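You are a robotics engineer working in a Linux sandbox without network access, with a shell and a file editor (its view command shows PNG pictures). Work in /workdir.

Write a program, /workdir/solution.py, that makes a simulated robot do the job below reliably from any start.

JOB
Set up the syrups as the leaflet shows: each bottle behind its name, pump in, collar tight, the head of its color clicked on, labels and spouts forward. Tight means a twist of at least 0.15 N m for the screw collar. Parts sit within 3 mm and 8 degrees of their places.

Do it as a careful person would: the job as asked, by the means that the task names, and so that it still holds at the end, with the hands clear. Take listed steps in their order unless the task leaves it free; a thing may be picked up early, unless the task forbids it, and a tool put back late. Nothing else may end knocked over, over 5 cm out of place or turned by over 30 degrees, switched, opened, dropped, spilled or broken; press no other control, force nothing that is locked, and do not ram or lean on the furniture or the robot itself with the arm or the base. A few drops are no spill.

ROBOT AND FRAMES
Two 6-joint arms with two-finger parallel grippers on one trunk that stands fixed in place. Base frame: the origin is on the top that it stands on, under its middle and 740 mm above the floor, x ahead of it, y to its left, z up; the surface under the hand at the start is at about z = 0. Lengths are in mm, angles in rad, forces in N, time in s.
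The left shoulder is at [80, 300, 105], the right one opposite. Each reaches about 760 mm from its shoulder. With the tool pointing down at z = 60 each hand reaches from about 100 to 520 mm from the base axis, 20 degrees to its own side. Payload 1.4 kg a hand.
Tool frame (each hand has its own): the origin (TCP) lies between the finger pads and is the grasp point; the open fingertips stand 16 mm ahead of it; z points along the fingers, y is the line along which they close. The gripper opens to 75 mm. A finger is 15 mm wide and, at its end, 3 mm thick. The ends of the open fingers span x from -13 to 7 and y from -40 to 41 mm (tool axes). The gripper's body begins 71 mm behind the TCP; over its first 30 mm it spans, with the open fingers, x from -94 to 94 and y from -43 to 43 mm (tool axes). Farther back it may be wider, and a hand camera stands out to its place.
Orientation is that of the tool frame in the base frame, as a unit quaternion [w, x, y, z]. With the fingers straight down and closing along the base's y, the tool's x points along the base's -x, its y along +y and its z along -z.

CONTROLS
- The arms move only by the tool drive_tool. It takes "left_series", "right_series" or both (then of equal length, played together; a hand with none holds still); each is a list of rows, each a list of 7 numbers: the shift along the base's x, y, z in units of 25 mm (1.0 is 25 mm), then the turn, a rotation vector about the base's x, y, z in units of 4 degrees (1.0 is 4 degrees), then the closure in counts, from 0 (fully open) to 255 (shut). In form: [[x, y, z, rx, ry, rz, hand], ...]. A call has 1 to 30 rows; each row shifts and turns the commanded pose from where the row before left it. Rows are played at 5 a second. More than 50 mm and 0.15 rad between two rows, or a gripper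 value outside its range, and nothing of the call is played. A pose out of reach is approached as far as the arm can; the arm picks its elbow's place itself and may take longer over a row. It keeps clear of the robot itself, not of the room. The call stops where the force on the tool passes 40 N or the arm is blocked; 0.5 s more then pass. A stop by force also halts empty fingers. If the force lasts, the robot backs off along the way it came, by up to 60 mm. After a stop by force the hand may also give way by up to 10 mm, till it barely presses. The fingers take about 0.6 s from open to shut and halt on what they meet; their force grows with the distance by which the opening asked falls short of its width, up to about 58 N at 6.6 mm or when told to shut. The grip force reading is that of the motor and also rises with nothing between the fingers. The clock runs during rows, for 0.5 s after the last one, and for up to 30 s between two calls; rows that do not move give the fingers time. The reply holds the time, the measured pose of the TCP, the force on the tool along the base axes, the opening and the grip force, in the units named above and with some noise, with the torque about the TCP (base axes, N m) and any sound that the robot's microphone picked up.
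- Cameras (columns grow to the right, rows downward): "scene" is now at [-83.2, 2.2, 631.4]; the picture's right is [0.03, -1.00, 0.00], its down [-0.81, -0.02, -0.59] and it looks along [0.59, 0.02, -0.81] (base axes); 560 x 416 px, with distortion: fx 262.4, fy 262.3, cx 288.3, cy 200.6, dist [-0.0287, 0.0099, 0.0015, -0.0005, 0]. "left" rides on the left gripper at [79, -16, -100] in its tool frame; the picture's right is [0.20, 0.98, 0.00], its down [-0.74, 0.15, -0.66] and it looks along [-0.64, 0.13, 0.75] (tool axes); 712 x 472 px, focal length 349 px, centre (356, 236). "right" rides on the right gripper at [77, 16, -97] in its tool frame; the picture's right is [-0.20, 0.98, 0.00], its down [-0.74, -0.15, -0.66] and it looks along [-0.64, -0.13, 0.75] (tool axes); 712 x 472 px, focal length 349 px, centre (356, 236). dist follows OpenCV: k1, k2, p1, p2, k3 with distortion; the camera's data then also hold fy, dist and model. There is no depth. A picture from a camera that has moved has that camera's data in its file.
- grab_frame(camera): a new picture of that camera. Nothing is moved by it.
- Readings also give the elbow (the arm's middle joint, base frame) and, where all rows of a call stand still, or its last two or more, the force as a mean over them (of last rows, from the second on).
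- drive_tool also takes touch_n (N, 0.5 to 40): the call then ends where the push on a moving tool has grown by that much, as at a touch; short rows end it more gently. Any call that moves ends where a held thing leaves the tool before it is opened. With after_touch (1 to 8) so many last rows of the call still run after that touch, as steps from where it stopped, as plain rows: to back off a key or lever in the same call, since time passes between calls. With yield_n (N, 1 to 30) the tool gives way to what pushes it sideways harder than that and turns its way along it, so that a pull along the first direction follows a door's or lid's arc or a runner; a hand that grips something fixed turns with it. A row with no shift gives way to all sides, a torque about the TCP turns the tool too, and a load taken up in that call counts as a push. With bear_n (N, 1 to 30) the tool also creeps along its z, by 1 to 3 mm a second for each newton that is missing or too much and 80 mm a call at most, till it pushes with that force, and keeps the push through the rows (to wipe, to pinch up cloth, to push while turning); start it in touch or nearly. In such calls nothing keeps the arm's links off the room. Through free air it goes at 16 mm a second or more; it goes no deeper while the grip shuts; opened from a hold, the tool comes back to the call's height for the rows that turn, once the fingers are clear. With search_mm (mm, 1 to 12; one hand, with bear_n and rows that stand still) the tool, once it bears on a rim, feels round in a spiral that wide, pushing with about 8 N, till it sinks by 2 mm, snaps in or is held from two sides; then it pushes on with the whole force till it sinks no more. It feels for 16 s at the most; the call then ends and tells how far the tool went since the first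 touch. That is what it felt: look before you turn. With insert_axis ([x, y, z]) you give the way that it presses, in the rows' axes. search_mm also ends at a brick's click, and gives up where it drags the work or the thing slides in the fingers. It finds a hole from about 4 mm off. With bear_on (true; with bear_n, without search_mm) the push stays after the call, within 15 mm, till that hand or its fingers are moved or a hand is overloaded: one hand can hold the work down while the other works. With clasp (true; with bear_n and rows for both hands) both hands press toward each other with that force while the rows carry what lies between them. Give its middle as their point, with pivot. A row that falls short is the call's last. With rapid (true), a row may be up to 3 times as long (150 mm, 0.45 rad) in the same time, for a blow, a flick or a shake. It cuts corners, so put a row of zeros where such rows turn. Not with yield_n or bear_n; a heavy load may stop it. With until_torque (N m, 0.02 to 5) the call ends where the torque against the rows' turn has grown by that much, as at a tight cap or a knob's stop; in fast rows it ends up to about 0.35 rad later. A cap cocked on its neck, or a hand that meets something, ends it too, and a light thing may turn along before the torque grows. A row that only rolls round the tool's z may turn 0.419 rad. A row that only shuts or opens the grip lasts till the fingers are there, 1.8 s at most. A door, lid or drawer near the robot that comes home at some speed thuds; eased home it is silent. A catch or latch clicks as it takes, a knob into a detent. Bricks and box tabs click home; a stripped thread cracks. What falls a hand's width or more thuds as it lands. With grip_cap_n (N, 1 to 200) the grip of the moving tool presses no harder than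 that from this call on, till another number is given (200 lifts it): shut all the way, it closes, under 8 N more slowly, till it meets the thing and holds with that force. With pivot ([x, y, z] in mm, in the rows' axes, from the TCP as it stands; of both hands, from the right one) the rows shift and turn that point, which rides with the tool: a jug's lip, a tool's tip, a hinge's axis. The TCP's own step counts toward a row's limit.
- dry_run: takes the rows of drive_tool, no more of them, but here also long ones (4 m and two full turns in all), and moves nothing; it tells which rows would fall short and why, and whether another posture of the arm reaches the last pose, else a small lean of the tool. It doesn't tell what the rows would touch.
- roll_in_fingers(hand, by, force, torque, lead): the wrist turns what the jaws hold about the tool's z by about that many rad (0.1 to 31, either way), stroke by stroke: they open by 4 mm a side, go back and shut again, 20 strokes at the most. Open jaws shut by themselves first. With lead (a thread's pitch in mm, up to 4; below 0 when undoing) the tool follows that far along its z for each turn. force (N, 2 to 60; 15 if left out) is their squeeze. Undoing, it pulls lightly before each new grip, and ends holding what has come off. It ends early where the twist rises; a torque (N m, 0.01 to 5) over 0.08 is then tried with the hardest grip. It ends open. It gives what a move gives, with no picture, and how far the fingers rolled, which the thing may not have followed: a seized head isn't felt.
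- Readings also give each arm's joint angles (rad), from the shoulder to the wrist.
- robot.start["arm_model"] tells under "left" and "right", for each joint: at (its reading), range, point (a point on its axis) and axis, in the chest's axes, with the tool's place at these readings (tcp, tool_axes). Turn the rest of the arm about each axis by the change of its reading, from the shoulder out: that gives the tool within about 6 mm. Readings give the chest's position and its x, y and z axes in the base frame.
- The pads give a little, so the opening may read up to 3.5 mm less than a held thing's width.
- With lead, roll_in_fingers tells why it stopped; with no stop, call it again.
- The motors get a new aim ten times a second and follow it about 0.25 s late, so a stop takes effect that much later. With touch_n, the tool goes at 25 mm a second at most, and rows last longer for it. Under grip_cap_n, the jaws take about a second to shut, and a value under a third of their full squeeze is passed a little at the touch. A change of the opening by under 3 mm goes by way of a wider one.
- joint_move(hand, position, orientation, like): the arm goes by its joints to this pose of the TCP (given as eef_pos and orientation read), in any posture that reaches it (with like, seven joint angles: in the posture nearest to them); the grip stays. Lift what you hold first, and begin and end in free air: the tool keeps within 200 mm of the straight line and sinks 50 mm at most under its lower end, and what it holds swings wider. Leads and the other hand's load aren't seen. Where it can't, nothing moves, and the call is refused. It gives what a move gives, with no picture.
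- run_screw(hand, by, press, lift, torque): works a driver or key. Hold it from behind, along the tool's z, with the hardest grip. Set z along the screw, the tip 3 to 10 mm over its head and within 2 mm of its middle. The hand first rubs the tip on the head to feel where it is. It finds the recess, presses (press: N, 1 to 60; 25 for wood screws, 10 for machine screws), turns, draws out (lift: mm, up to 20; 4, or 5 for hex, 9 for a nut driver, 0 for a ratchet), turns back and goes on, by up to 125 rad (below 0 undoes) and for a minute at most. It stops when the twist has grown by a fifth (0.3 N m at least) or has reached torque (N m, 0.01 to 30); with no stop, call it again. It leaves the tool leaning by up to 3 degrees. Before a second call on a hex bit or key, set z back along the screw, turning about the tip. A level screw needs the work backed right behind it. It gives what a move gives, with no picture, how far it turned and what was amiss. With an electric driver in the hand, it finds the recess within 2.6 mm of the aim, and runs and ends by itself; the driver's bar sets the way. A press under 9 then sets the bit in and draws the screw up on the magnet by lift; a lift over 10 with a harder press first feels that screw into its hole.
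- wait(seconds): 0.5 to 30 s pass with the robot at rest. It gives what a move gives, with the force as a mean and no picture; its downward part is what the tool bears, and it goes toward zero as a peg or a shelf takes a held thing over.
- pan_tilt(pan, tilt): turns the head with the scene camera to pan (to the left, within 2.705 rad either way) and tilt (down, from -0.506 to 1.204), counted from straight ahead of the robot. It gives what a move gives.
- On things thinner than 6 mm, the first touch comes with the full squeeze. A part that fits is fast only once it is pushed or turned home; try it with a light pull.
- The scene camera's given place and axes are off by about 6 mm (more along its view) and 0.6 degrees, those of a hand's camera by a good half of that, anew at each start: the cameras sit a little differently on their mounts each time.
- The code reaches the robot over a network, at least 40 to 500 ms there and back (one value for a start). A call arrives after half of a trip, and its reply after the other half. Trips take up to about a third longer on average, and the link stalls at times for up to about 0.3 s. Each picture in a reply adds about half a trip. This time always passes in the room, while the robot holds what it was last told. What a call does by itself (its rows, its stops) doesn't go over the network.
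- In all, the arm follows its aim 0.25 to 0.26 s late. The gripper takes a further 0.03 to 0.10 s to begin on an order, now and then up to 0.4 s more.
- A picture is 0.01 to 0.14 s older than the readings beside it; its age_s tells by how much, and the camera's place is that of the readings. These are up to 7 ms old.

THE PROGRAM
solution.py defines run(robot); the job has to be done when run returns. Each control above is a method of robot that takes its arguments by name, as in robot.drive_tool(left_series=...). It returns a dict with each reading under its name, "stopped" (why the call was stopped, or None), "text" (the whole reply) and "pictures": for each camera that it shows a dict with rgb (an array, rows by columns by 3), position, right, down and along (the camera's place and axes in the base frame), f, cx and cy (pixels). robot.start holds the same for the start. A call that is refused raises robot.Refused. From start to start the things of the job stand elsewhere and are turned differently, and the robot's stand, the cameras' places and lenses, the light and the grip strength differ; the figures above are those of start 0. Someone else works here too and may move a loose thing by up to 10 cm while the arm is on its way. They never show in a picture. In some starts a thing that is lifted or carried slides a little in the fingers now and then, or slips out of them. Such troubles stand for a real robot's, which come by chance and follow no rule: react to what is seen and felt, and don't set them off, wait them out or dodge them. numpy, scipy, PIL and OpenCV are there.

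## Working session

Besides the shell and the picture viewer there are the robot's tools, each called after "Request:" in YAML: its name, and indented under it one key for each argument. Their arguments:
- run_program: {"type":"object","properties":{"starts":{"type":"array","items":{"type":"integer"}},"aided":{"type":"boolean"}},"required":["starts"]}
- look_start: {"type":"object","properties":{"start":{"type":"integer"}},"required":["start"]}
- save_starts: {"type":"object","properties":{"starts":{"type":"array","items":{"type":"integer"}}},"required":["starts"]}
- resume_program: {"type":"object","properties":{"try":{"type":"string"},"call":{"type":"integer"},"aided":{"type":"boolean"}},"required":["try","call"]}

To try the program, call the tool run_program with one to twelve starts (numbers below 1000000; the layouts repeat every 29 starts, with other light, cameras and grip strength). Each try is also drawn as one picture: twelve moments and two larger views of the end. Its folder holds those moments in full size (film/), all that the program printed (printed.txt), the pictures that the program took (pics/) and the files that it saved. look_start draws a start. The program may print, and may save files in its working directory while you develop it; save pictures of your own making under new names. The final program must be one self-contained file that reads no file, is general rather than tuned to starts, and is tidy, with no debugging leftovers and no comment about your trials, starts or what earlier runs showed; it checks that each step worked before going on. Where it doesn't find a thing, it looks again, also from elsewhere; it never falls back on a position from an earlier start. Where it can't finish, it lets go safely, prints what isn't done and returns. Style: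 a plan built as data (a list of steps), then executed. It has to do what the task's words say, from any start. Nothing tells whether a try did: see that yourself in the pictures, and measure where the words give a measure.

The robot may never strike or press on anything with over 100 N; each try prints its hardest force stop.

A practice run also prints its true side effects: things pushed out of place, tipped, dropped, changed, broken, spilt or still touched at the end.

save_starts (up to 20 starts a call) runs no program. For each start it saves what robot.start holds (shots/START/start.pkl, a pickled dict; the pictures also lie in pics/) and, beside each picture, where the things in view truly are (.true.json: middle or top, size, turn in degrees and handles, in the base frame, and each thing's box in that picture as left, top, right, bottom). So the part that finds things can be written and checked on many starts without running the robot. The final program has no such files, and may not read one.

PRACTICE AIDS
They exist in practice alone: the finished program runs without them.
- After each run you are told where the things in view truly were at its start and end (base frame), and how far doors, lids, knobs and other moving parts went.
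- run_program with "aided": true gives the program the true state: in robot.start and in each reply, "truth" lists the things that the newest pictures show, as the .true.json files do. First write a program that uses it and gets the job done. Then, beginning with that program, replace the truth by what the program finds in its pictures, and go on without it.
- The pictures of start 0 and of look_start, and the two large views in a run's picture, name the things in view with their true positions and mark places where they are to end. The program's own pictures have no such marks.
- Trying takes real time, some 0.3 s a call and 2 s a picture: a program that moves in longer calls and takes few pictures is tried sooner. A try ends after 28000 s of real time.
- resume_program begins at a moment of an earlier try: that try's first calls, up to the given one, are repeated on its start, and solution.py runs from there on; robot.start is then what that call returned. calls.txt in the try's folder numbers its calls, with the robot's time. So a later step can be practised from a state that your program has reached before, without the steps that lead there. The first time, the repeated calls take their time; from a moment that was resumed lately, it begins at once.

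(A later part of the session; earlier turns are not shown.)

```bash
cd /workdir; ls; wc -l src/*.py dev/*.py; cat src/10_base.py src/20_view.py
```

```text
dev
pics
runs
shots
solution.py
src
start0
tmp
   198 src/10_base.py
   276 src/20_view.py
   121 src/30_shapes.py
   234 src/40_calib.py
   201 src/45_space.py
   142 src/50_arm.py
   153 src/55_things.py
   274 src/60_world.py
   435 src/70_handling.py
   242 src/80_job.py
    85 dev/ba.py
    28 dev/cal0.py
    15 dev/e1.py
    48 dev/e2.py
    25 dev/e3.py
    28 dev/e4.py
    29 dev/e5.py
    15 dev/e6.py
    38 dev/fitm.py
    36 dev/fitm2.py
    37 dev/kin.py
     7 dev/lay.py
    10 dev/pv.py
    18 dev/s1.py
    15 dev/spy.py
    64 dev/tools.py
    46 dev/x0.py
    28 dev/x1.py
    31 dev/x2.py
  2879 total
import itertools
import re
from dataclasses import dataclass, field
from types import SimpleNamespace

import cv2
import numpy as np
from scipy.sparse.csgraph import dijkstra
from scipy.spatial.distance import cdist
from scipy.spatial.transform import Rotation

DEG = np.pi / 180
UP = np.array([0.0, 0.0, 1.0])


class Failure(Exception):
    """A step could not be done as planned."""


class Missing(Failure):
    """A thing does not show where it should be."""

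    def __init__(self, thing):
        super().__init__(f"the {thing} is not where it should be")
        self.thing = thing


# ---------------------------------------------------------------- geometry

def rot_x(a):
    c, s = np.cos(a), np.sin(a)
    return np.array([[1, 0, 0], [0, c, -s], [0, s, c]])


def rot_y(a):
    c, s = np.cos(a), np.sin(a)
    return np.array([[c, 0, s], [0, 1, 0], [-s, 0, c]])


def rot_z(a):
    c, s = np.cos(a), np.sin(a)
    return np.array([[c, -s, 0], [s, c, 0], [0, 0, 1]])


def turn_matrix(vector):
    return cv2.Rodrigues(np.asarray(vector, float))[0]


def turn_vector(matrix):
    return Rotation.from_matrix(matrix).as_rotvec()


def vec(*numbers):
    return np.array(numbers, float)


def norm(v):
    return np.linalg.norm(v, axis=-1)


def unit(v):
    return v / np.maximum(np.linalg.norm(v, axis=-1, keepdims=True), 1e-9)


def wrap(angle):
    return (angle + np.pi) % (2 * np.pi) - np.pi


def bearing(v):
    return np.arctan2(v[1], v[0])


def toward(angle):
    return vec(np.cos(angle), np.sin(angle), 0)


def ramp(x, zero, one):
    return np.clip((x - zero) / (one - zero), 0, 1)


@dataclass(frozen=True)
class Pose:
    """A rigid placement: origin p and axes R (as columns)."""
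    p: np.ndarray
    R: np.ndarray = field(default_factory=lambda: np.eye(3))

    def __matmul__(self, other):
        return Pose(self.p + self.R @ other.p, self.R @ other.R)

    def __call__(self, points):
        return np.asarray(points, float) @ self.R.T + self.p

    def inverse(self):
        return Pose(-self.R.T @ self.p, self.R.T)

    def shifted(self, by):
        return Pose(self.p + by, self.R)

    def nudged(self, x):
        """Shifted by x[:3] and turned about its own origin by x[3:], in the outer axes."""
        return Pose(self.p + x[:3], turn_matrix(x[3:6]) @ self.R)

    def swung(self, angle, about):
        """Turned about the upright line through a point."""
        return Pose(about + rot_z(angle) @ (self.p - about), rot_z(angle) @ self.R)

    def gap_to(self, other):
        return np.concatenate([other.p - self.p, turn_vector(other.R @ self.R.T)])

    @property
    def yaw(self):
        return bearing(self.R[:, 0])

    @property
    def lean(self):
        return np.arccos(np.clip(self.R[2, 2], -1, 1))


def standing(x, y, z=0.0, yaw=0.0):
    return Pose(vec(x, y, z), rot_z(yaw))


def tool_pose(point, heading, tilt):
    """The fingers lean by tilt from straight down toward heading and close on a level line."""
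    return Pose(np.asarray(point, float), rot_z(heading) @ rot_y(np.pi - tilt))


def backed(tool, distance):
    return tool.shifted(-distance * tool.R[:, 2])


# -------------------------------------------------------------- kinematics

UPPER_ARM, FOREARM, FOREARM_RISE, WRIST = 264.0, 245.0, 60.0, 74.0
SHOULDER_REACH = 20.0
TCP_FROM_WRIST = vec(44.0, 0, 166.3)
JOINT_LOW = vec(-2.58, -1.536, 0.035, -1.536, -1.536, -2.059)
JOINT_HIGH = vec(2.58, 2.059, 3.054, 1.536, 1.536, 2.059)
LINK_MASSES = (1.47, 0.98, 0.47, 0.4, 0.7)
SAG_PER_NM = vec(0, 0.03, 0.09, 0.22, 0.45, 0.2) * DEG
STIFFNESS = vec(270, 270, 270, 20, 20, 12) * 1e3    # N mm a radian
JOINT_PLAY = vec(0, 0, 0, 0.05, 0.1, 0) * DEG


def chain(base, q):
    """The tool's pose, a point on each joint's axis, and these axes."""
    a = rot_z(q[0])
    b = a @ rot_y(q[1])
    c = b @ rot_y(q[2])
    d = c @ rot_y(q[3])
    e = d @ rot_x(q[4]) @ rot_z(q[5])
    shoulder = base + SHOULDER_REACH * a[:, 0]
    elbow = shoulder + UPPER_ARM * b[:, 2]
    wrist = elbow + FOREARM * c[:, 2] - FOREARM_RISE * c[:, 0]
    hand = wrist + WRIST * d[:, 2]
    points = np.array([base, shoulder, elbow, wrist, hand, hand])
    axes = np.array([UP, a[:, 1], a[:, 1], a[:, 1], d[:, 0], e[:, 2]])
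    return Pose(hand + e @ TCP_FROM_WRIST, e), points, axes


def solve_joints(base, pose):
    """The joint angles, elbow up, that give a tool pose; None beyond the arm's length."""
    hand = pose.p - pose.R @ TCP_FROM_WRIST - base
    swing = bearing(hand)
    m = rot_z(-swing) @ pose.R
    pitch = (np.arctan2(m[0, 2], m[2, 2]) + 0.5) % (2 * np.pi) - 0.5
    out = np.hypot(hand[0], hand[1]) - SHOULDER_REACH - WRIST * np.sin(pitch)
    high = hand[2] - WRIST * np.cos(pitch)
    fore = np.hypot(FOREARM, FOREARM_RISE)
    cosine = (out ** 2 + high ** 2 - UPPER_ARM ** 2 - fore ** 2) / (2 * UPPER_ARM * fore)
    if abs(cosine) > 0.999:
        return None
    bend = np.arccos(cosine)
    shoulder = np.arctan2(out, high) - np.arctan2(fore * np.sin(bend), UPPER_ARM + fore * cosine)
    elbow = bend + np.arctan2(FOREARM_RISE, FOREARM)
    return vec(swing, shoulder, elbow, pitch - shoulder - elbow,
               -np.arcsin(np.clip(m[1, 2], -1, 1)), np.arctan2(m[1, 0], m[1, 1]))


def sag(base, q, load):
    """How far each joint gives under the arm's weight and a load (kg) in the fingers."""
    tool, points, axes = chain(base, q)
    centres = np.vstack([(points[1:4] + points[2:5]) / 2, points[4],
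                         points[4] + tool.R @ vec(15, 0, 75), tool.p])
    weights = 9.81e-3 * vec(*LINK_MASSES, load)
    borne = np.triu(np.ones((6, 6)), -1) * weights
    lever = borne @ centres - borne.sum(1)[:, None] * points
    torque = lever[:, 0] * axes[:, 1] - lever[:, 1] * axes[:, 0]
    return SAG_PER_NM * torque + JOINT_PLAY * np.tanh(torque / 0.1)


def joint_room(q):
    """The angle left to the nearest end of a joint's range, the stretched elbow counted as one."""
    if q is None:
        return -1.0
    return min((q - JOINT_LOW).min(), (JOINT_HIGH - q).min(), 0.5 * (q[2] - 0.36))


# ---------------------------------------------------------------- pictures

HUES = {"lemon": 85, "raspberry": -8, "mint": 143, "lavender": -68}
LEAST_COLOUR = {"lemon": (0.55, 1.0), "raspberry": (0.5, 0.85),
                "mint": (0.42, 0.7), "lavender": (0.3, 0.55)}

# A finger's corners: x and z in the tool frame, y outward from its inner face.
FINGER_PIECES = (
    [(6, 0, 16), (-7, 0, 16), (6, 3, 16), (-13, 0, 7), (6, 0, -9), (-27, 0, -9), (6, 7, -9)],
    [(6, 0, -9), (-27, 1, -9), (6, 7, -9), (-75, 3, -62), (6, 3, -62), (6, 24, -50), (6, 25, -66)],
)
PALM_CORNERS = [(x, y, z) for x in (6, -88) for y in (-52, 52) for z in (-62, -90)]


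class View:
    """A picture with the camera's pose, and what the camera's own hand hides in it."""

    def __init__(self, picture, camera, tool=None, opening=0.0):
        self.rgb = picture["rgb"]
        self.focal = vec(picture["f"], picture.get("fy", picture["f"]))
        self.centre = vec(picture["cx"], picture["cy"]) - 0.5
        self.radial = np.asarray(picture.get("dist", (0, 0)), float)[:2]
        self.camera, self.tool, self.opening = camera, tool, opening
        self.arms = np.zeros((0, 4))    # spheres of the arms that may stand in the way
        self._maps = {}

    def _stretch(self, xy):
        r2 = np.minimum((xy ** 2).sum(-1, keepdims=True), 4.0)
        return 1 + self.radial[0] * r2 + self.radial[1] * r2 ** 2

    def project(self, points, camera=None):
        camera = camera or self.camera
        local = (points - camera.p) @ camera.R
        xy = local[..., :2] / np.maximum(local[..., 2:], 1e-2)
        return xy * self._stretch(xy) * self.focal + self.centre

    def rays(self, pixels):
        seen = xy = (np.asarray(pixels, float) - self.centre) / self.focal
        for _ in range(4):
            xy = seen / self._stretch(xy)
        return unit(np.concatenate([xy, np.ones_like(xy[..., :1])], -1) @ self.camera.R.T)

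    def at_height(self, pixels, z):
        rays = self.rays(pixels)
        return self.camera.p + rays * (z - self.camera.p[2]) / np.minimum(rays[..., 2:], -1e-3)

    def silhouette(self, pieces):
        """A mask of convex pieces, each given by its corners in the base frame."""
        mask = np.zeros(self.rgb.shape[:2], np.uint8)
        for corners in pieces:
            if ((corners - self.camera.p) @ self.camera.R[:, 2]).min() > 5:
                pixels = np.clip(self.project(corners), -5000, 5000).round().astype(np.int32)
                cv2.fillConvexPoly(mask, cv2.convexHull(pixels), 1)
        return mask

    def map(self, name):
        if name not in self._maps:
            self._maps[name] = self._make_map(name).astype(np.float32)
        return self._maps[name]

    def _make_map(self, name):
        if name == "smooth":
            return cv2.GaussianBlur(self.rgb.astype(np.float32), (0, 0), 0.7)
        if name == "grey":
            return self.map("smooth").mean(2)
        if name == "chroma":
            log = np.log(self.map("smooth") + 4)
            return np.dstack([log[..., 0] - log[..., 1] - 0.19, log[..., 1] - log[..., 2] - 0.22])
        if name == "open":
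            if self.tool is None:
                return np.ones(self.rgb.shape[:2])
            pieces = [(np.array(piece) + (0, self.opening / 2, 0)) * (1, side, 1)
                      for piece in FINGER_PIECES for side in (1, -1)] + [PALM_CORNERS]
            hand = self.silhouette([self.tool(piece) for piece in pieces])
            return 1 - cv2.dilate(hand, np.ones((5, 5), np.uint8))
        if name == "dark":
            value = self.map("smooth").max(2)
            return ramp(value / np.percentile(value[::4, ::4], 90), 0.55, 0.3)
        if name == "colour":
            return np.max([self.map(flavour) for flavour in HUES], 0)
        chroma = self.map("chroma")
        off = np.abs(wrap(np.arctan2(chroma[..., 1], chroma[..., 0]) - HUES[name] * DEG))
        return ramp(norm(chroma), *LEAST_COLOUR[name]) * ramp(off, 32 * DEG, 20 * DEG)

    def sample(self, name, pixels):
        pixels = np.asarray(pixels, np.float32)
        flat = np.clip(pixels.reshape(-1, 2), -10, 5000)
        grid = np.resize(flat, (len(flat) // 1000 + 1, 1000, 2))
        values = cv2.remap(self.map(name), grid, None, cv2.INTER_LINEAR)
        values = values.reshape((-1,) + values.shape[2:])[:len(flat)]
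        return values.reshape(pixels.shape[:-1] + values.shape[1:])

    def shows(self, pixels):
        """Which pixels lie inside the picture and are not hidden by the hand."""
        size = self.rgb.shape[1::-1]
        inside = ((pixels > 2) & (pixels < np.array(size) - 3)).all(-1)
        return inside & (self.sample("open", pixels) > 0.5)


# ------------------------------------------------------------ edge fitting

@dataclass
class Edge:
    """Points along an expected edge, with its direction and the way out of the surface.

    look names the map in which the inner side stands out, or is "any" or "ridge".
    With " on syrup" after it, the outer side may have much the same colour."""
    points: np.ndarray
    along: np.ndarray
    outward: np.ndarray
    look: str


def line_edge(start, end, outward, look, count=8):
    start, end = vec(*start), vec(*end)
    steps = (np.arange(count)[:, None] + 0.5) / count
    return Edge(start + steps * (end - start), np.tile(unit(end - start), (count, 1)),
                np.tile(vec(*outward), (count, 1)), look)


def arc_edge(radius, z, first, last, look, outward=None, count=14):
    """An arc about the z axis; the way out is away from the axis unless it is given."""
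    angles = first + (np.arange(count) + 0.5) / count * (last - first)
    radial = np.stack([np.cos(angles), np.sin(angles), 0 * angles], 1)
    out = radial if outward is None else np.tile(outward, (count, 1))
    return Edge(radius * radial + z * UP, radial[:, [1, 0, 2]] * (-1, 1, 1), out, look)


def facing(eye, radius):
    """The range of angles over which a cylinder about the z axis faces the eye."""
    half = np.arccos(min(radius / max(np.hypot(eye[0], eye[1]), 1e-6), 0.99))
    return bearing(eye) - half, bearing(eye) + half


def side_edges(eye, radius, low, high, look, count=8, top_radius=None):
    return [line_edge(radius * toward(a) + low * UP, (top_radius or radius) * toward(a) + high * UP,
                      toward(a), look, count) for a in facing(eye, radius)]


def end_edge(eye, radius, z, sign, look, count=14):
    """The outline of a cylinder's top (sign 1) or bottom (sign -1)."""
    first, last = facing(eye, radius)
    if (eye[2] - z) * sign > 0:
        first, last = last, first + 2 * np.pi
    return arc_edge(radius, z, first, last, look, sign * UP, count)


def placed(edges, pose):
    return [Edge(pose(e.points), e.along @ pose.R.T, e.outward @ pose.R.T, e.look) for e in edges]


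def joined_shape(things, frame):
    """One rigid shape of several things, in a given frame."""
    parts = [(thing.shape, frame.inverse() @ thing.pose) for thing in things]
    return lambda eye: [e for shape, pose in parts for e in placed(shape(pose.inverse()(eye)), pose)]


def shape_pixels(view, shape, pose, camera=None):
    eye = pose.inverse()((camera or view.camera).p)
    return view.project(pose(np.vstack([e.points for e in shape(eye)])), camera)


def drawn_edges(view, shape, pose):
    """A shape's edge points, their pixels, the way out across the edge in the picture, their looks."""
    edges = shape(pose.inverse()(view.camera.p))
    points, along, outward = (np.vstack([getattr(e, k) for e in edges])
                              for k in ("points", "along", "outward"))
    pixels, ahead, outside = view.project(pose([points, points + 0.1 * along, points + 0.1 * unit(outward)]))
    across = unit(ahead - pixels)[:, ::-1] * (1, -1)
    across *= np.where((across * (outside - pixels)).sum(1) < 0, -1, 1)[:, None]
    return pose(points), pixels, across, np.concatenate([[e.look] * len(e.points) for e in edges])


def match_edges(view, shape, pose, reach, hidden=None):
    """Search across each expected edge point for the picture's edge.

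    Gives the pixels found, the directions searched, how clear each find is (0 to 1),
    and which points were in sight."""
    points, pixels, across, looks = drawn_edges(view, shape, pose)
    offsets = np.arange(-reach - 3, reach + 3.1, 0.5)
    track = pixels[:, None] + offsets[:, None] * across[:, None]
    colour = view.sample("smooth", track)
    shown = view.shows(track)

    def ahead(values, steps):
        return np.roll(values, -steps, 1)

    change = norm(ahead(colour, 1) - ahead(colour, -1))
    gate = np.ones_like(change)
    for look in set(looks) - {"any"}:
        rows = looks == look
        if look == "ridge":
            grey = colour[rows].mean(2)
            change[rows] = np.maximum(2 * grey - ahead(grey, 4) - ahead(grey, -4), 0)
            gate[rows] = ramp(grey - np.maximum(ahead(grey, 5), ahead(grey, -5)), 0, 4)
        else:
            like = view.sample(look.split()[0], track[rows])
            gate[rows] = ahead(like, -5) * (1 - (0.5 if "syrup" in look else 0.85) * ahead(like, 5))
    clear = gate * change / np.sqrt(colour.mean(2) + 20) * ahead(shown, 3) * ahead(shown, -3)
    peak = (change >= ahead(change, 1)) & (change > ahead(change, -1)) & (abs(offsets) <= reach)
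    score = np.sqrt(clear) * peak * np.exp(-0.7 * (offsets / reach) ** 2)
    rows, best = np.arange(len(points)), np.clip(score.argmax(1), 1, len(offsets) - 2)
    before, at, after = (change[rows, best + k] for k in (-1, 0, 1))
    fine = np.clip(0.25 * (after - before) / np.maximum(2 * at - before - after, 1e-6), -0.3, 0.3)
    in_sight = shown[:, len(offsets) // 2]
    if hidden is not None:
        in_sight = in_sight & ~hidden(view, points)
    weight = ramp(clear[rows, best], 0.15, 0.7) * peak[rows, best] * in_sight
    return pixels + (offsets[best] + fine)[:, None] * across, across, weight, in_sight


@dataclass
class Fit:
    pose: Pose
    support: float      # the share of the edge points in sight that met an edge
    worth: float        # their number, each weighed by how clearly and closely it did


def fit_shape(shape, guess, spread, views, reaches=(12, 8, 5, 3, 2), hidden=None, frame=None):
    """Move a shape from its guessed pose until its edges lie on those in the views.

    spread: how far the guess may be off along the frame's axes (mm) and about them (degrees).
    Blur may swell or shrink an outline, so that is fitted as well."""
    spread = vec(*spread) * vec(1, 1, 1, DEG, DEG, DEG)
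    free = np.eye(6)[spread > 0] * spread
    frame = frame or Pose(guess.p)
    inner = frame.inverse() @ guess

    def pose(x):
        return frame @ Pose(np.zeros(3)).nudged(x[:-1] @ free) @ inner

    def misses(x):
        pixels = np.vstack([shape_pixels(v, shape, pose(x)) for v in views])
        return ((pixels - found) * across).sum(1) + 0.6 * x[-1]

    x = np.zeros(len(free) + 1)
    for reach in reaches:
        found, across, weight, in_sight = (np.concatenate(part) for part in zip(
            *[match_edges(v, shape, pose(x), reach, hidden) for v in views]))
        miss = misses(x)
        slope = np.array([(misses(x + 1e-3 * e) - miss) / 1e-3 for e in np.eye(len(x))]).T
        for scale in np.geomspace(reach, max(0.15 * reach, 0.6), 5):
            w = weight / (1 + (miss / scale) ** 2) ** 2
            step = -np.linalg.solve(slope.T * w @ slope + np.eye(len(x)), slope.T @ (w * miss) + x)
            x, miss = x + step, miss + slope @ step
    met = int(((abs(miss) < 1.5) & (weight > 0.1)).sum())
    return Fit(pose(x), met / max(in_sight.sum(), 1), (weight / (1 + miss ** 2)).sum())


def edge_evidence(view, shape, pose, slack, hidden, shifts=np.zeros((1, 3))):
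    """For each shift of a shape: how many of its points have an edge within slack mm,
    and how many are in sight, as shares of all its points."""
    points, _, across, looks = drawn_edges(view, shape, pose)
    keep = np.flatnonzero(looks != "ridge")
    keep = keep[::len(keep) // 24] if len(shifts) > 1 else keep
    points, looks = points[keep], looks[keep]
    width = np.maximum(slack * view.focal[0] / norm(points - view.camera.p), 2.0)
    step = (across[keep] * width[:, None])[:, None]
    pixels = view.project(points[:, None] + shifts)
    seen = view.shows(pixels - step) & view.shows(pixels + step)
    if seen.any():
        seen &= ~(hidden(view, points.mean(0) + shifts) if len(shifts) > 1 else hidden(view, points)[:, None])
    evidence = np.zeros(seen.shape)
    for look in set(looks[seen.any(1)]):
        at, out = pixels[looks == look], step[looks == look]
        if look == "any":
            along = out[..., ::-1] * (1, -1)
            inner, outer, before, after = view.sample("smooth", [at - out, at + out, at - along, at + along])
            contrast = (norm(outer - inner) - 1.5 * norm(after - before)) / np.sqrt(inner.mean(2) + 20)
            evidence[looks == look] = ramp(contrast, 0.3, 1.5)
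        else:
            inner, outer = view.sample(look.split()[0], [at - out, at + out])
            evidence[looks == look] = np.maximum(inner - outer * (0.2 if "syrup" in look else 1), 0)
    return (evidence * seen).mean(0), seen.mean(0)
```

```bash
cd /workdir; cat src/30_shapes.py src/40_calib.py
```

```text
# ------------------------------------------------------------------ shapes
# Each thing's frame has its origin in the middle of its foot, z up, and x toward its back.

FLAVOURS = tuple(HUES)
CUP_SPACING, CUP_RADIUS, CUP_RIM, CUP_FLOOR = 80.0, 29.7, 44.0, 16.0
BOARD_FRONT, BOARD_BACK, BOARD_HALF, BOARD_TOP = -54.5, 38.0, 165.0, 14.0
TAG_FOOT, TAG_TOP, TAG_HALF = (-53.9, 16.4), (-35.1, 34.8), 36.0
BOTTLE_RADIUS, BOTTLE_HEIGHT, NECK_RADIUS = 26.0, 155.0, 14.0
SLEEVE, LABEL_HALF = (33.0, 97.0), 77.5 * DEG
PUMP_FLANGE, PUMP_BOSS, PUMP_LENGTH = 126.0, 148.0, 170.0
STAND_TOP, STAND_HALF, SHELF_HALF, TRAY_HALF, PUMP_SPACING = 135.0, 110.3, 22.0, 39.0, 50.0
LEAFLET_HALF, LEAFLET_DEPTH, LEAFLET_HEIGHT = 210.0, 150.0, 264.0
COLLAR_RADIUS, COLLAR_HEIGHT = 17.8, 20.0
HEAD_RADIUS, SKIRT_RADIUS, HEAD_HEIGHT, SPOUT_LENGTH = 13.0, 10.6, 24.0, 41.0


def finger_shape(opening):
    outline = (((-17.6, 0.1, 2), (-48.1, 2.1, -32), (-1, 0, 1), 20),
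               ((6.2, 7.7, -12), (6.2, 21.9, -46), (0, 1, 0), 16),
               ((6.0, 3.45, 12), (6.0, 6.25, -4), (0, 1, 0), 12),
               ((6.0, 0.8, 15.8), (6.0, 2.0, 15.8), (0, 0, 1), 3))
    half = vec(0, opening / 2, 0)
    edges = [line_edge((start + half) * side, (end + half) * side, out * side, "dark", count)
             for start, end, out, count in outline for side in (vec(1, 1, 1), vec(1, -1, 1))]
    return lambda eye: edges


def cup_offset(slot):
    return vec(0, (1.5 - slot) * CUP_SPACING, 0)


def rack_shape(names):
    """names: the flavour on each tag, from left to right."""
    (foot_x, foot_z), (top_x, top_z) = TAG_FOOT, TAG_TOP

    def shape(eye):
        edges = [line_edge((BOARD_FRONT, -160, 0), (BOARD_FRONT, 160, 0), (-1, 0, -1), "dark", 16)]
        for slot, name in enumerate(names):
            cup = [arc_edge(CUP_RADIUS, CUP_RIM, 0, 2 * np.pi, "ridge", count=20),
                   line_edge((foot_x, -32, foot_z), (foot_x, 32, foot_z), (-1, 0, -1), name),
                   line_edge((top_x, -32, top_z), (top_x, 32, top_z), (1, 0, 1), name),
                   line_edge((BOARD_BACK, -40, BOARD_TOP), (BOARD_BACK, 40, BOARD_TOP),
                             (1, 0, 1), "dark", 5)]
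            cup += [line_edge((foot_x, s * TAG_HALF, foot_z), (top_x, s * TAG_HALF, top_z),
                              (0, s, 0), name, 5) for s in (1, -1)]
            edges += placed(cup, Pose(cup_offset(slot)))
        return edges
    return shape


def sleeve_shape(name):
    def shape(eye):
        front, (low, high) = facing(eye, BOTTLE_RADIUS), SLEEVE
        sides = ((low + 1, low + 8, name, 4), (low + 10, high - 14, "any", 8), (high - 12, high - 1, name, 5))
        return [edge for side in sides for edge in side_edges(eye, BOTTLE_RADIUS, *side)] + [
            arc_edge(BOTTLE_RADIUS, low, *front, name + " on syrup", -UP),
            arc_edge(BOTTLE_RADIUS, high, *front, name + " on syrup", UP)]
    return shape


def bottle_shape(name):
    sleeve = sleeve_shape(name)
    return lambda eye: (sleeve(eye) + side_edges(eye, 24.1, 99, 108, "any", 3)
                        + [end_edge(eye, 23.8, 110, 1, "any", 10)] + side_edges(eye, 13.4, 135, 153, "any", 4))


def collar_shape(eye):
    return side_edges(eye, COLLAR_RADIUS, 2, 18, "dark", 6) + [
        end_edge(eye, 17.0, COLLAR_HEIGHT, 1, "dark", 18), end_edge(eye, 17.2, 0, -1, "dark", 18)]


def head_body_shape(name):
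    def shape(eye):
        return side_edges(eye, SKIRT_RADIUS, 1, 12, name, 6) + [
            end_edge(eye, SKIRT_RADIUS, 0, -1, name), end_edge(eye, HEAD_RADIUS, 23.2, 1, name)]
    return shape


def spout_shape(name):
    def shape(eye):
        root, tip = vec(-17, 0, 18.6), vec(-35, 0, 18.1)
        side = unit(np.cross(tip - root, eye - root))
        return [line_edge(root + 3 * out, tip + 3 * out, out, name) for out in (side, -side)]
    return shape


def head_shape(name):
    body, spout = head_body_shape(name), spout_shape(name)
    return lambda eye: body(eye) + spout(eye)


def pump_shape(eye):
    parts = ((2.9, 3, 75, 14, None), (2.9, 77, 90, 4, 8.6), (8.6, 91, 122, 7, None),
             (6.85, 131, 146, 5, None), (3.9, 152, 168, 6, None))
    return [edge for radius, low, high, count, top_radius in parts
            for edge in side_edges(eye, radius, low, high, "any", count, top_radius)] + [
        end_edge(eye, 13.2, PUMP_FLANGE + 0.4, -1, "any"), end_edge(eye, 2.9, PUMP_LENGTH, 1, "any", 3)]


def stand_shape(eye):
    near = 1 if eye[0] > 0 else -1
    tray, shelf = near * TRAY_HALF, near * SHELF_HALF
    edges = [line_edge((x, -104, z), (x, 104, z), (x, 0, up), "any", 12) for x, z, up in (
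        (tray, 0, -40), (-tray, 5, 40), (shelf, STAND_TOP - 4.3, -20), (-shelf, STAND_TOP, 20))]
    for side in (1, -1):
        outer, inner, out = side * STAND_HALF, side * (STAND_HALF - 5.3), (0, side, 0)
        far = outer if eye[1] * side > STAND_HALF else inner
        edges += [line_edge((shelf, outer, STAND_TOP), (-shelf, outer, STAND_TOP), out, "any", 4),
                  line_edge((shelf, outer, 8), (shelf, outer, 128), out, "any"),
                  line_edge((shelf, inner, 8), (shelf, inner, 128), out, "any"),
                  line_edge((-shelf, far, 8), (-shelf, far, 105), out, "any")]
    return edges


def leaflet_shape(eye):
    half, depth, height = LEAFLET_HALF, LEAFLET_DEPTH, LEAFLET_HEIGHT
    return [line_edge((0, -half, 3), (0, half, 3), (-1, 0, -1), "any", 16),
            line_edge((depth, -half, height), (depth, half, height), UP, "any", 16)] + [
        line_edge((0, y, 3), (depth, y, height), (0, y, 0), "any", 14) for y in (half, -half)]


# ------------------------------------------------------------- calibration

# How far an arm may be off: joint zeros, its base's place, and its camera on the hand.
ARM_SPREAD = np.concatenate([vec(1.5, 1.5, 1.5, 4, 4, 4) * DEG, [10, 10, 10], vec(.3, .3, .01) * DEG,
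                             [5, 5, 5], vec(.4, .4, .4) * DEG])
VIEW_SLACK = vec(0.3, 0.3, 0.3, 0.06 * DEG, 0.06 * DEG, 0.06 * DEG)


def read_pose(reply, hand):
    w, x, y, z = reply[hand + "_orientation"]
    return Pose(vec(*reply[hand + "_eef_pos"]), Rotation.from_quat([x, y, z, w]).as_matrix())


def read_camera(picture):
    axes = np.array([picture["right"], picture["down"], picture["along"]]).T
    return Pose(vec(*picture["position"]), Rotation.from_matrix(axes).as_matrix())


class ArmModel:
    """Relates the motors' angles to where the fingers and the camera truly are."""

    def __init__(self, start, hand):
        self.hand = hand
        joints = np.array(start["arm_model"][hand]["point"])
        self.base = vec(joints[0, 0], joints[0, 1], joints[1, 2] + round(start["chest position"][2]))
        self.given_mount = read_pose(start, hand).inverse() @ read_camera(start["pictures"][hand])
        self.errors = np.zeros(18)
        self.load = 0.0

    def foot(self, errors=None):
        return Pose(self.base).nudged((self.errors if errors is None else errors)[6:12])

    def mount(self, errors=None):
        return self.given_mount.nudged((self.errors if errors is None else errors)[12:])

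    def posture(self, q, errors=None):
        """The true pose of the tool and the true places of the joints."""
        errors = self.errors if errors is None else errors
        tool, points, _ = chain(np.zeros(3), q + errors[:6] + sag(self.base, q, self.load))
        foot = self.foot(errors)
        return foot @ tool, foot(points)

    def tool(self, q, errors=None):
        return self.posture(q, errors)[0]

    def camera(self, q, errors=None):
        return self.tool(q, errors) @ self.mount(errors)

    def motors_for(self, pose):
        q = solve_joints(np.zeros(3), self.foot().inverse() @ pose)
        if q is None:
            return None
        q = q - self.errors[:6]
        return q - sag(self.base, q - sag(self.base, q, self.load), self.load)

    def view(self, picture, opening):
        q = solve_joints(self.base, read_camera(picture) @ self.given_mount.inverse())
        view = View(picture, self.camera(q), self.tool(q), opening)
        view.model, view.q = self, q
        return view

    def fit_mount(self, views):
        """Place the camera on the hand by the outline of the open fingers."""
        first = views[0]
        picture = dict(rgb=np.mean([v.rgb for v in views], 0), f=first.focal[0],
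                       cx=first.centre[0] + 0.5, cy=first.centre[1] + 0.5)
        mean, shape = View(picture, self.given_mount), finger_shape(first.opening)
        fits = [fit_shape(shape, Pose(self.given_mount.R @ shift), (5, 5, 5, .3, .3, .3), [mean])
                for shift in itertools.product((-4, 0, 4), (-4, 0, 4), (-10, 0, 10))]
        best = max(fits, key=lambda fit: match_edges(mean, shape, fit.pose, 1)[2].sum())
        self.errors[12:] = self.given_mount.gap_to(best.pose.inverse() @ self.given_mount)
        return best.support > 0.85


def find_tracks(views):
    """Points seen in three or more views: their places, and (view, point, pixel) of each sighting."""
    sift = cv2.SIFT_create(1500, contrastThreshold=0.015, enable_precise_upscale=True)
    pixels, looks = [], []
    for view in views:
        mask = cv2.erode(view.map("open").astype(np.uint8), np.ones((21, 21), np.uint8))
        keys, described = sift.detectAndCompute(cv2.cvtColor(view.rgb, cv2.COLOR_RGB2GRAY), mask)
        pixels.append(np.array([k.pt for k in keys]))
        looks.append(unit(np.sqrt(described)) if len(keys) > 20 else None)
    parent = {}

    def root(node):
        while parent.setdefault(node, node) != node:
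            node = parent[node]
        return node

    for i, j in itertools.combinations([k for k, d in enumerate(looks) if d is not None], 2):
        apart = 2 - 2 * looks[i] @ looks[j].T
        nearest, two = apart.argmin(1), np.partition(apart, 1, axis=1)
        mine = np.flatnonzero((two[:, 0] < 0.6 * two[:, 1])
                              & (apart.argmin(0)[nearest] == np.arange(len(nearest))))
        if len(mine) < 15:
            continue
        a, b = ((pixels[k][m] - views[k].centre) / views[k].focal
                for k, m in ((i, mine), (j, nearest[mine])))
        agree = cv2.findEssentialMat(a, b, np.eye(3), cv2.RANSAC, 0.99, 0.003, 100)[1]
        if agree is not None and agree.sum() >= 15:
            for m in mine[agree.ravel() > 0]:
                parent[root((i, m))] = root((j, nearest[m]))
    groups = {}
    for node in list(parent):
        groups.setdefault(root(node), []).append(node)
    points, sightings = [], []
    for group in groups.values():
        if len(group) < 3 or len({i for i, _ in group}) < len(group):
            continue
        rays = np.array([views[i].rays(pixels[i][m]) for i, m in group])
        eyes = np.array([views[i].camera.p for i, _ in group])
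        across = np.eye(3) - rays[:, :, None] * rays[:, None]
        if np.linalg.eigvalsh(across.sum(0))[0] < 0.03:
            continue
        point = np.linalg.solve(across.sum(0), np.einsum("nij,nj->i", across, eyes))
        depth = ((point - eyes) * rays).sum(1)
        if 60 < depth.min() < 1000 and (depth > 0.97 * norm(point - eyes)).all():
            sightings += [(i, len(points), *pixels[i][m]) for i, m in group]
            points.append(point)
    return np.reshape(points, (-1, 3)), np.reshape(sightings, (-1, 4))


def pixel_slopes(view, points):
    """How the points' pixels change with their place (n, 2, 3) and with the camera (n, 2, 6)."""
    reach = points - view.camera.p
    local = reach @ view.camera.R
    flat = np.concatenate([np.tile(np.eye(2), (len(points), 1, 1)),
                           -(local[:, :2] / local[:, 2:])[:, :, None]], 2)
    by_place = flat * (view.focal[0] / local[:, 2])[:, None, None] @ view.camera.R.T
    return by_place, np.concatenate([-by_place, np.cross(by_place, reach[:, None])], 2)


class Calibration:
    """Adjusts both arm models until all their pictures agree with each other and with the table."""

    def __init__(self, models, views):
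        self.models, self.views = models, views
        self.spreads = []
        for model in models:
            placed = model.fit_mount([v for v in views if v.model is model])
            self.spreads.append(ARM_SPREAD * np.repeat([1, 0.1 if placed else 1, 0.5], [12, 3, 3]))
        self.expected = [model.errors.copy() for model in models]
        for view in views:
            view.camera, view.tool = view.model.camera(view.q), view.model.tool(view.q)
        self.points, self.sightings = find_tracks(views)
        if len(self.points) < 60:
            raise Failure("too little texture in view to calibrate the arms")
        for scale in np.geomspace(25, 0.7, 12):
            self.step(scale, [], 0)

    def anchor(self, things):
        """Tie the models to the table by things that are known to stand on it."""
        drop = np.median([thing.pose.p[2] for thing in things]) * UP
        self.points -= drop
        for model in self.models:
            model.errors[6:9] -= drop
        for view in self.views:
            view.camera = view.camera.shifted(-drop)
        for thing in things:
            thing.pose = thing.pose.shifted(-thing.pose.p[2] * UP)
        for reach in (10, 8, 6, 4, 3, 2, 2):
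            self.step(0.7, things, reach)

    def step(self, scale, things, reach):
        """One Gauss-Newton step over the cameras, the arm errors, the things and the points."""
        arms_at = 6 * len(self.views)
        things_at = arms_at + 18 * len(self.models)
        size = things_at + 3 * len(things)
        normal, pull = 1e-3 * np.eye(size), np.zeros(size)
        point_normal = np.tile(1e-3 * np.eye(3), (len(self.points), 1, 1))
        point_pull = np.zeros((len(self.points), 3))
        coupling = np.zeros((len(self.points), 3, size))

        def add(columns, slope, miss, weight):
            normal[np.ix_(columns, columns)] += slope.T * weight @ slope
            pull[columns] -= slope.T @ (weight * miss)

        for i, view in enumerate(self.views):
            own = np.arange(6 * i, 6 * i + 6)
            seen = self.sightings[self.sightings[:, 0] == i]
            which = seen[:, 1].astype(int)
            miss = view.project(self.points[which]) - seen[:, 2:]
            weight = 4 / (1 + (norm(miss) / scale) ** 2)
            by_place, by_camera = pixel_slopes(view, self.points[which])
            add(own, by_camera.reshape(-1, 6), miss.ravel(), np.repeat(weight, 2))
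            weighted = by_place.transpose(0, 2, 1) * weight[:, None, None]
            point_normal[which] += weighted @ by_place
            point_pull[which] -= np.einsum("nij,nj->ni", weighted, miss)
            coupling[which, :, 6 * i:6 * i + 6] = weighted @ by_camera

            model = view.model
            told = model.camera(view.q)
            by_errors = np.array([told.gap_to(model.camera(view.q, model.errors + e))
                                  for e in 1e-4 * np.eye(18)]).T / 1e-4
            miss = told.gap_to(view.camera)
            trust = 1 / (1 + norm(miss / VIEW_SLACK) ** 2 / (25 * scale ** 2 + 12))
            add(np.r_[own, arms_at + 18 * self.models.index(model) + np.arange(18)],
                np.hstack([np.eye(6), -by_errors]), miss, trust / VIEW_SLACK ** 2)

            for k, thing in enumerate(things):
                found, across, weight, _ = match_edges(view, thing.shape, thing.pose, reach)
                eye = thing.pose.inverse()(view.camera.p)
                points = thing.pose(np.vstack([e.points for e in thing.shape(eye)]))
                use = weight > 0
                miss = ((view.project(points) - found) * across).sum(1)[use]
                by_place, by_camera = (np.einsum("ni,nij->nj", across[use], s)
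                                       for s in pixel_slopes(view, points[use]))
                by_turn = (by_place * np.cross(UP, points[use] - thing.pose.p)).sum(1)
                add(np.r_[own, things_at + 3 * k + np.arange(3)],
                    np.column_stack([by_camera, by_place[:, :2], by_turn * thing.has_corners]), miss,
                    0.5 * weight[use] / (1 + (miss / (0.4 * reach)) ** 2) ** 2)
        for k, model in enumerate(self.models):
            add(arms_at + 18 * k + np.arange(18), np.eye(18), model.errors - self.expected[k],
                self.spreads[k] ** -2.0)
        inverse = np.linalg.inv(point_normal)
        solved = (inverse @ coupling).reshape(-1, size)
        change = np.linalg.solve(normal - coupling.reshape(-1, size).T @ solved,
                                 pull - solved.T @ point_pull.ravel())
        self.points += np.einsum("nij,nj->ni", inverse, point_pull - coupling @ change)
        for k, model in enumerate(self.models):
            model.errors += change[arms_at + 18 * k:][:18]
        for i, view in enumerate(self.views):
            view.camera = view.camera.nudged(change[6 * i:][:6])
            view.tool = view.camera @ view.model.mount().inverse()
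        for k, thing in enumerate(things):
            x, y, turn = change[things_at + 3 * k:][:3]
            thing.pose = thing.pose.nudged(vec(x, y, 0, 0, 0, turn))

    def misfit(self):
        """The typical distance between a camera as seen and as the arm model gives it."""
        return np.median([norm(v.model.camera(v.q).p - v.camera.p) for v in self.views])
```

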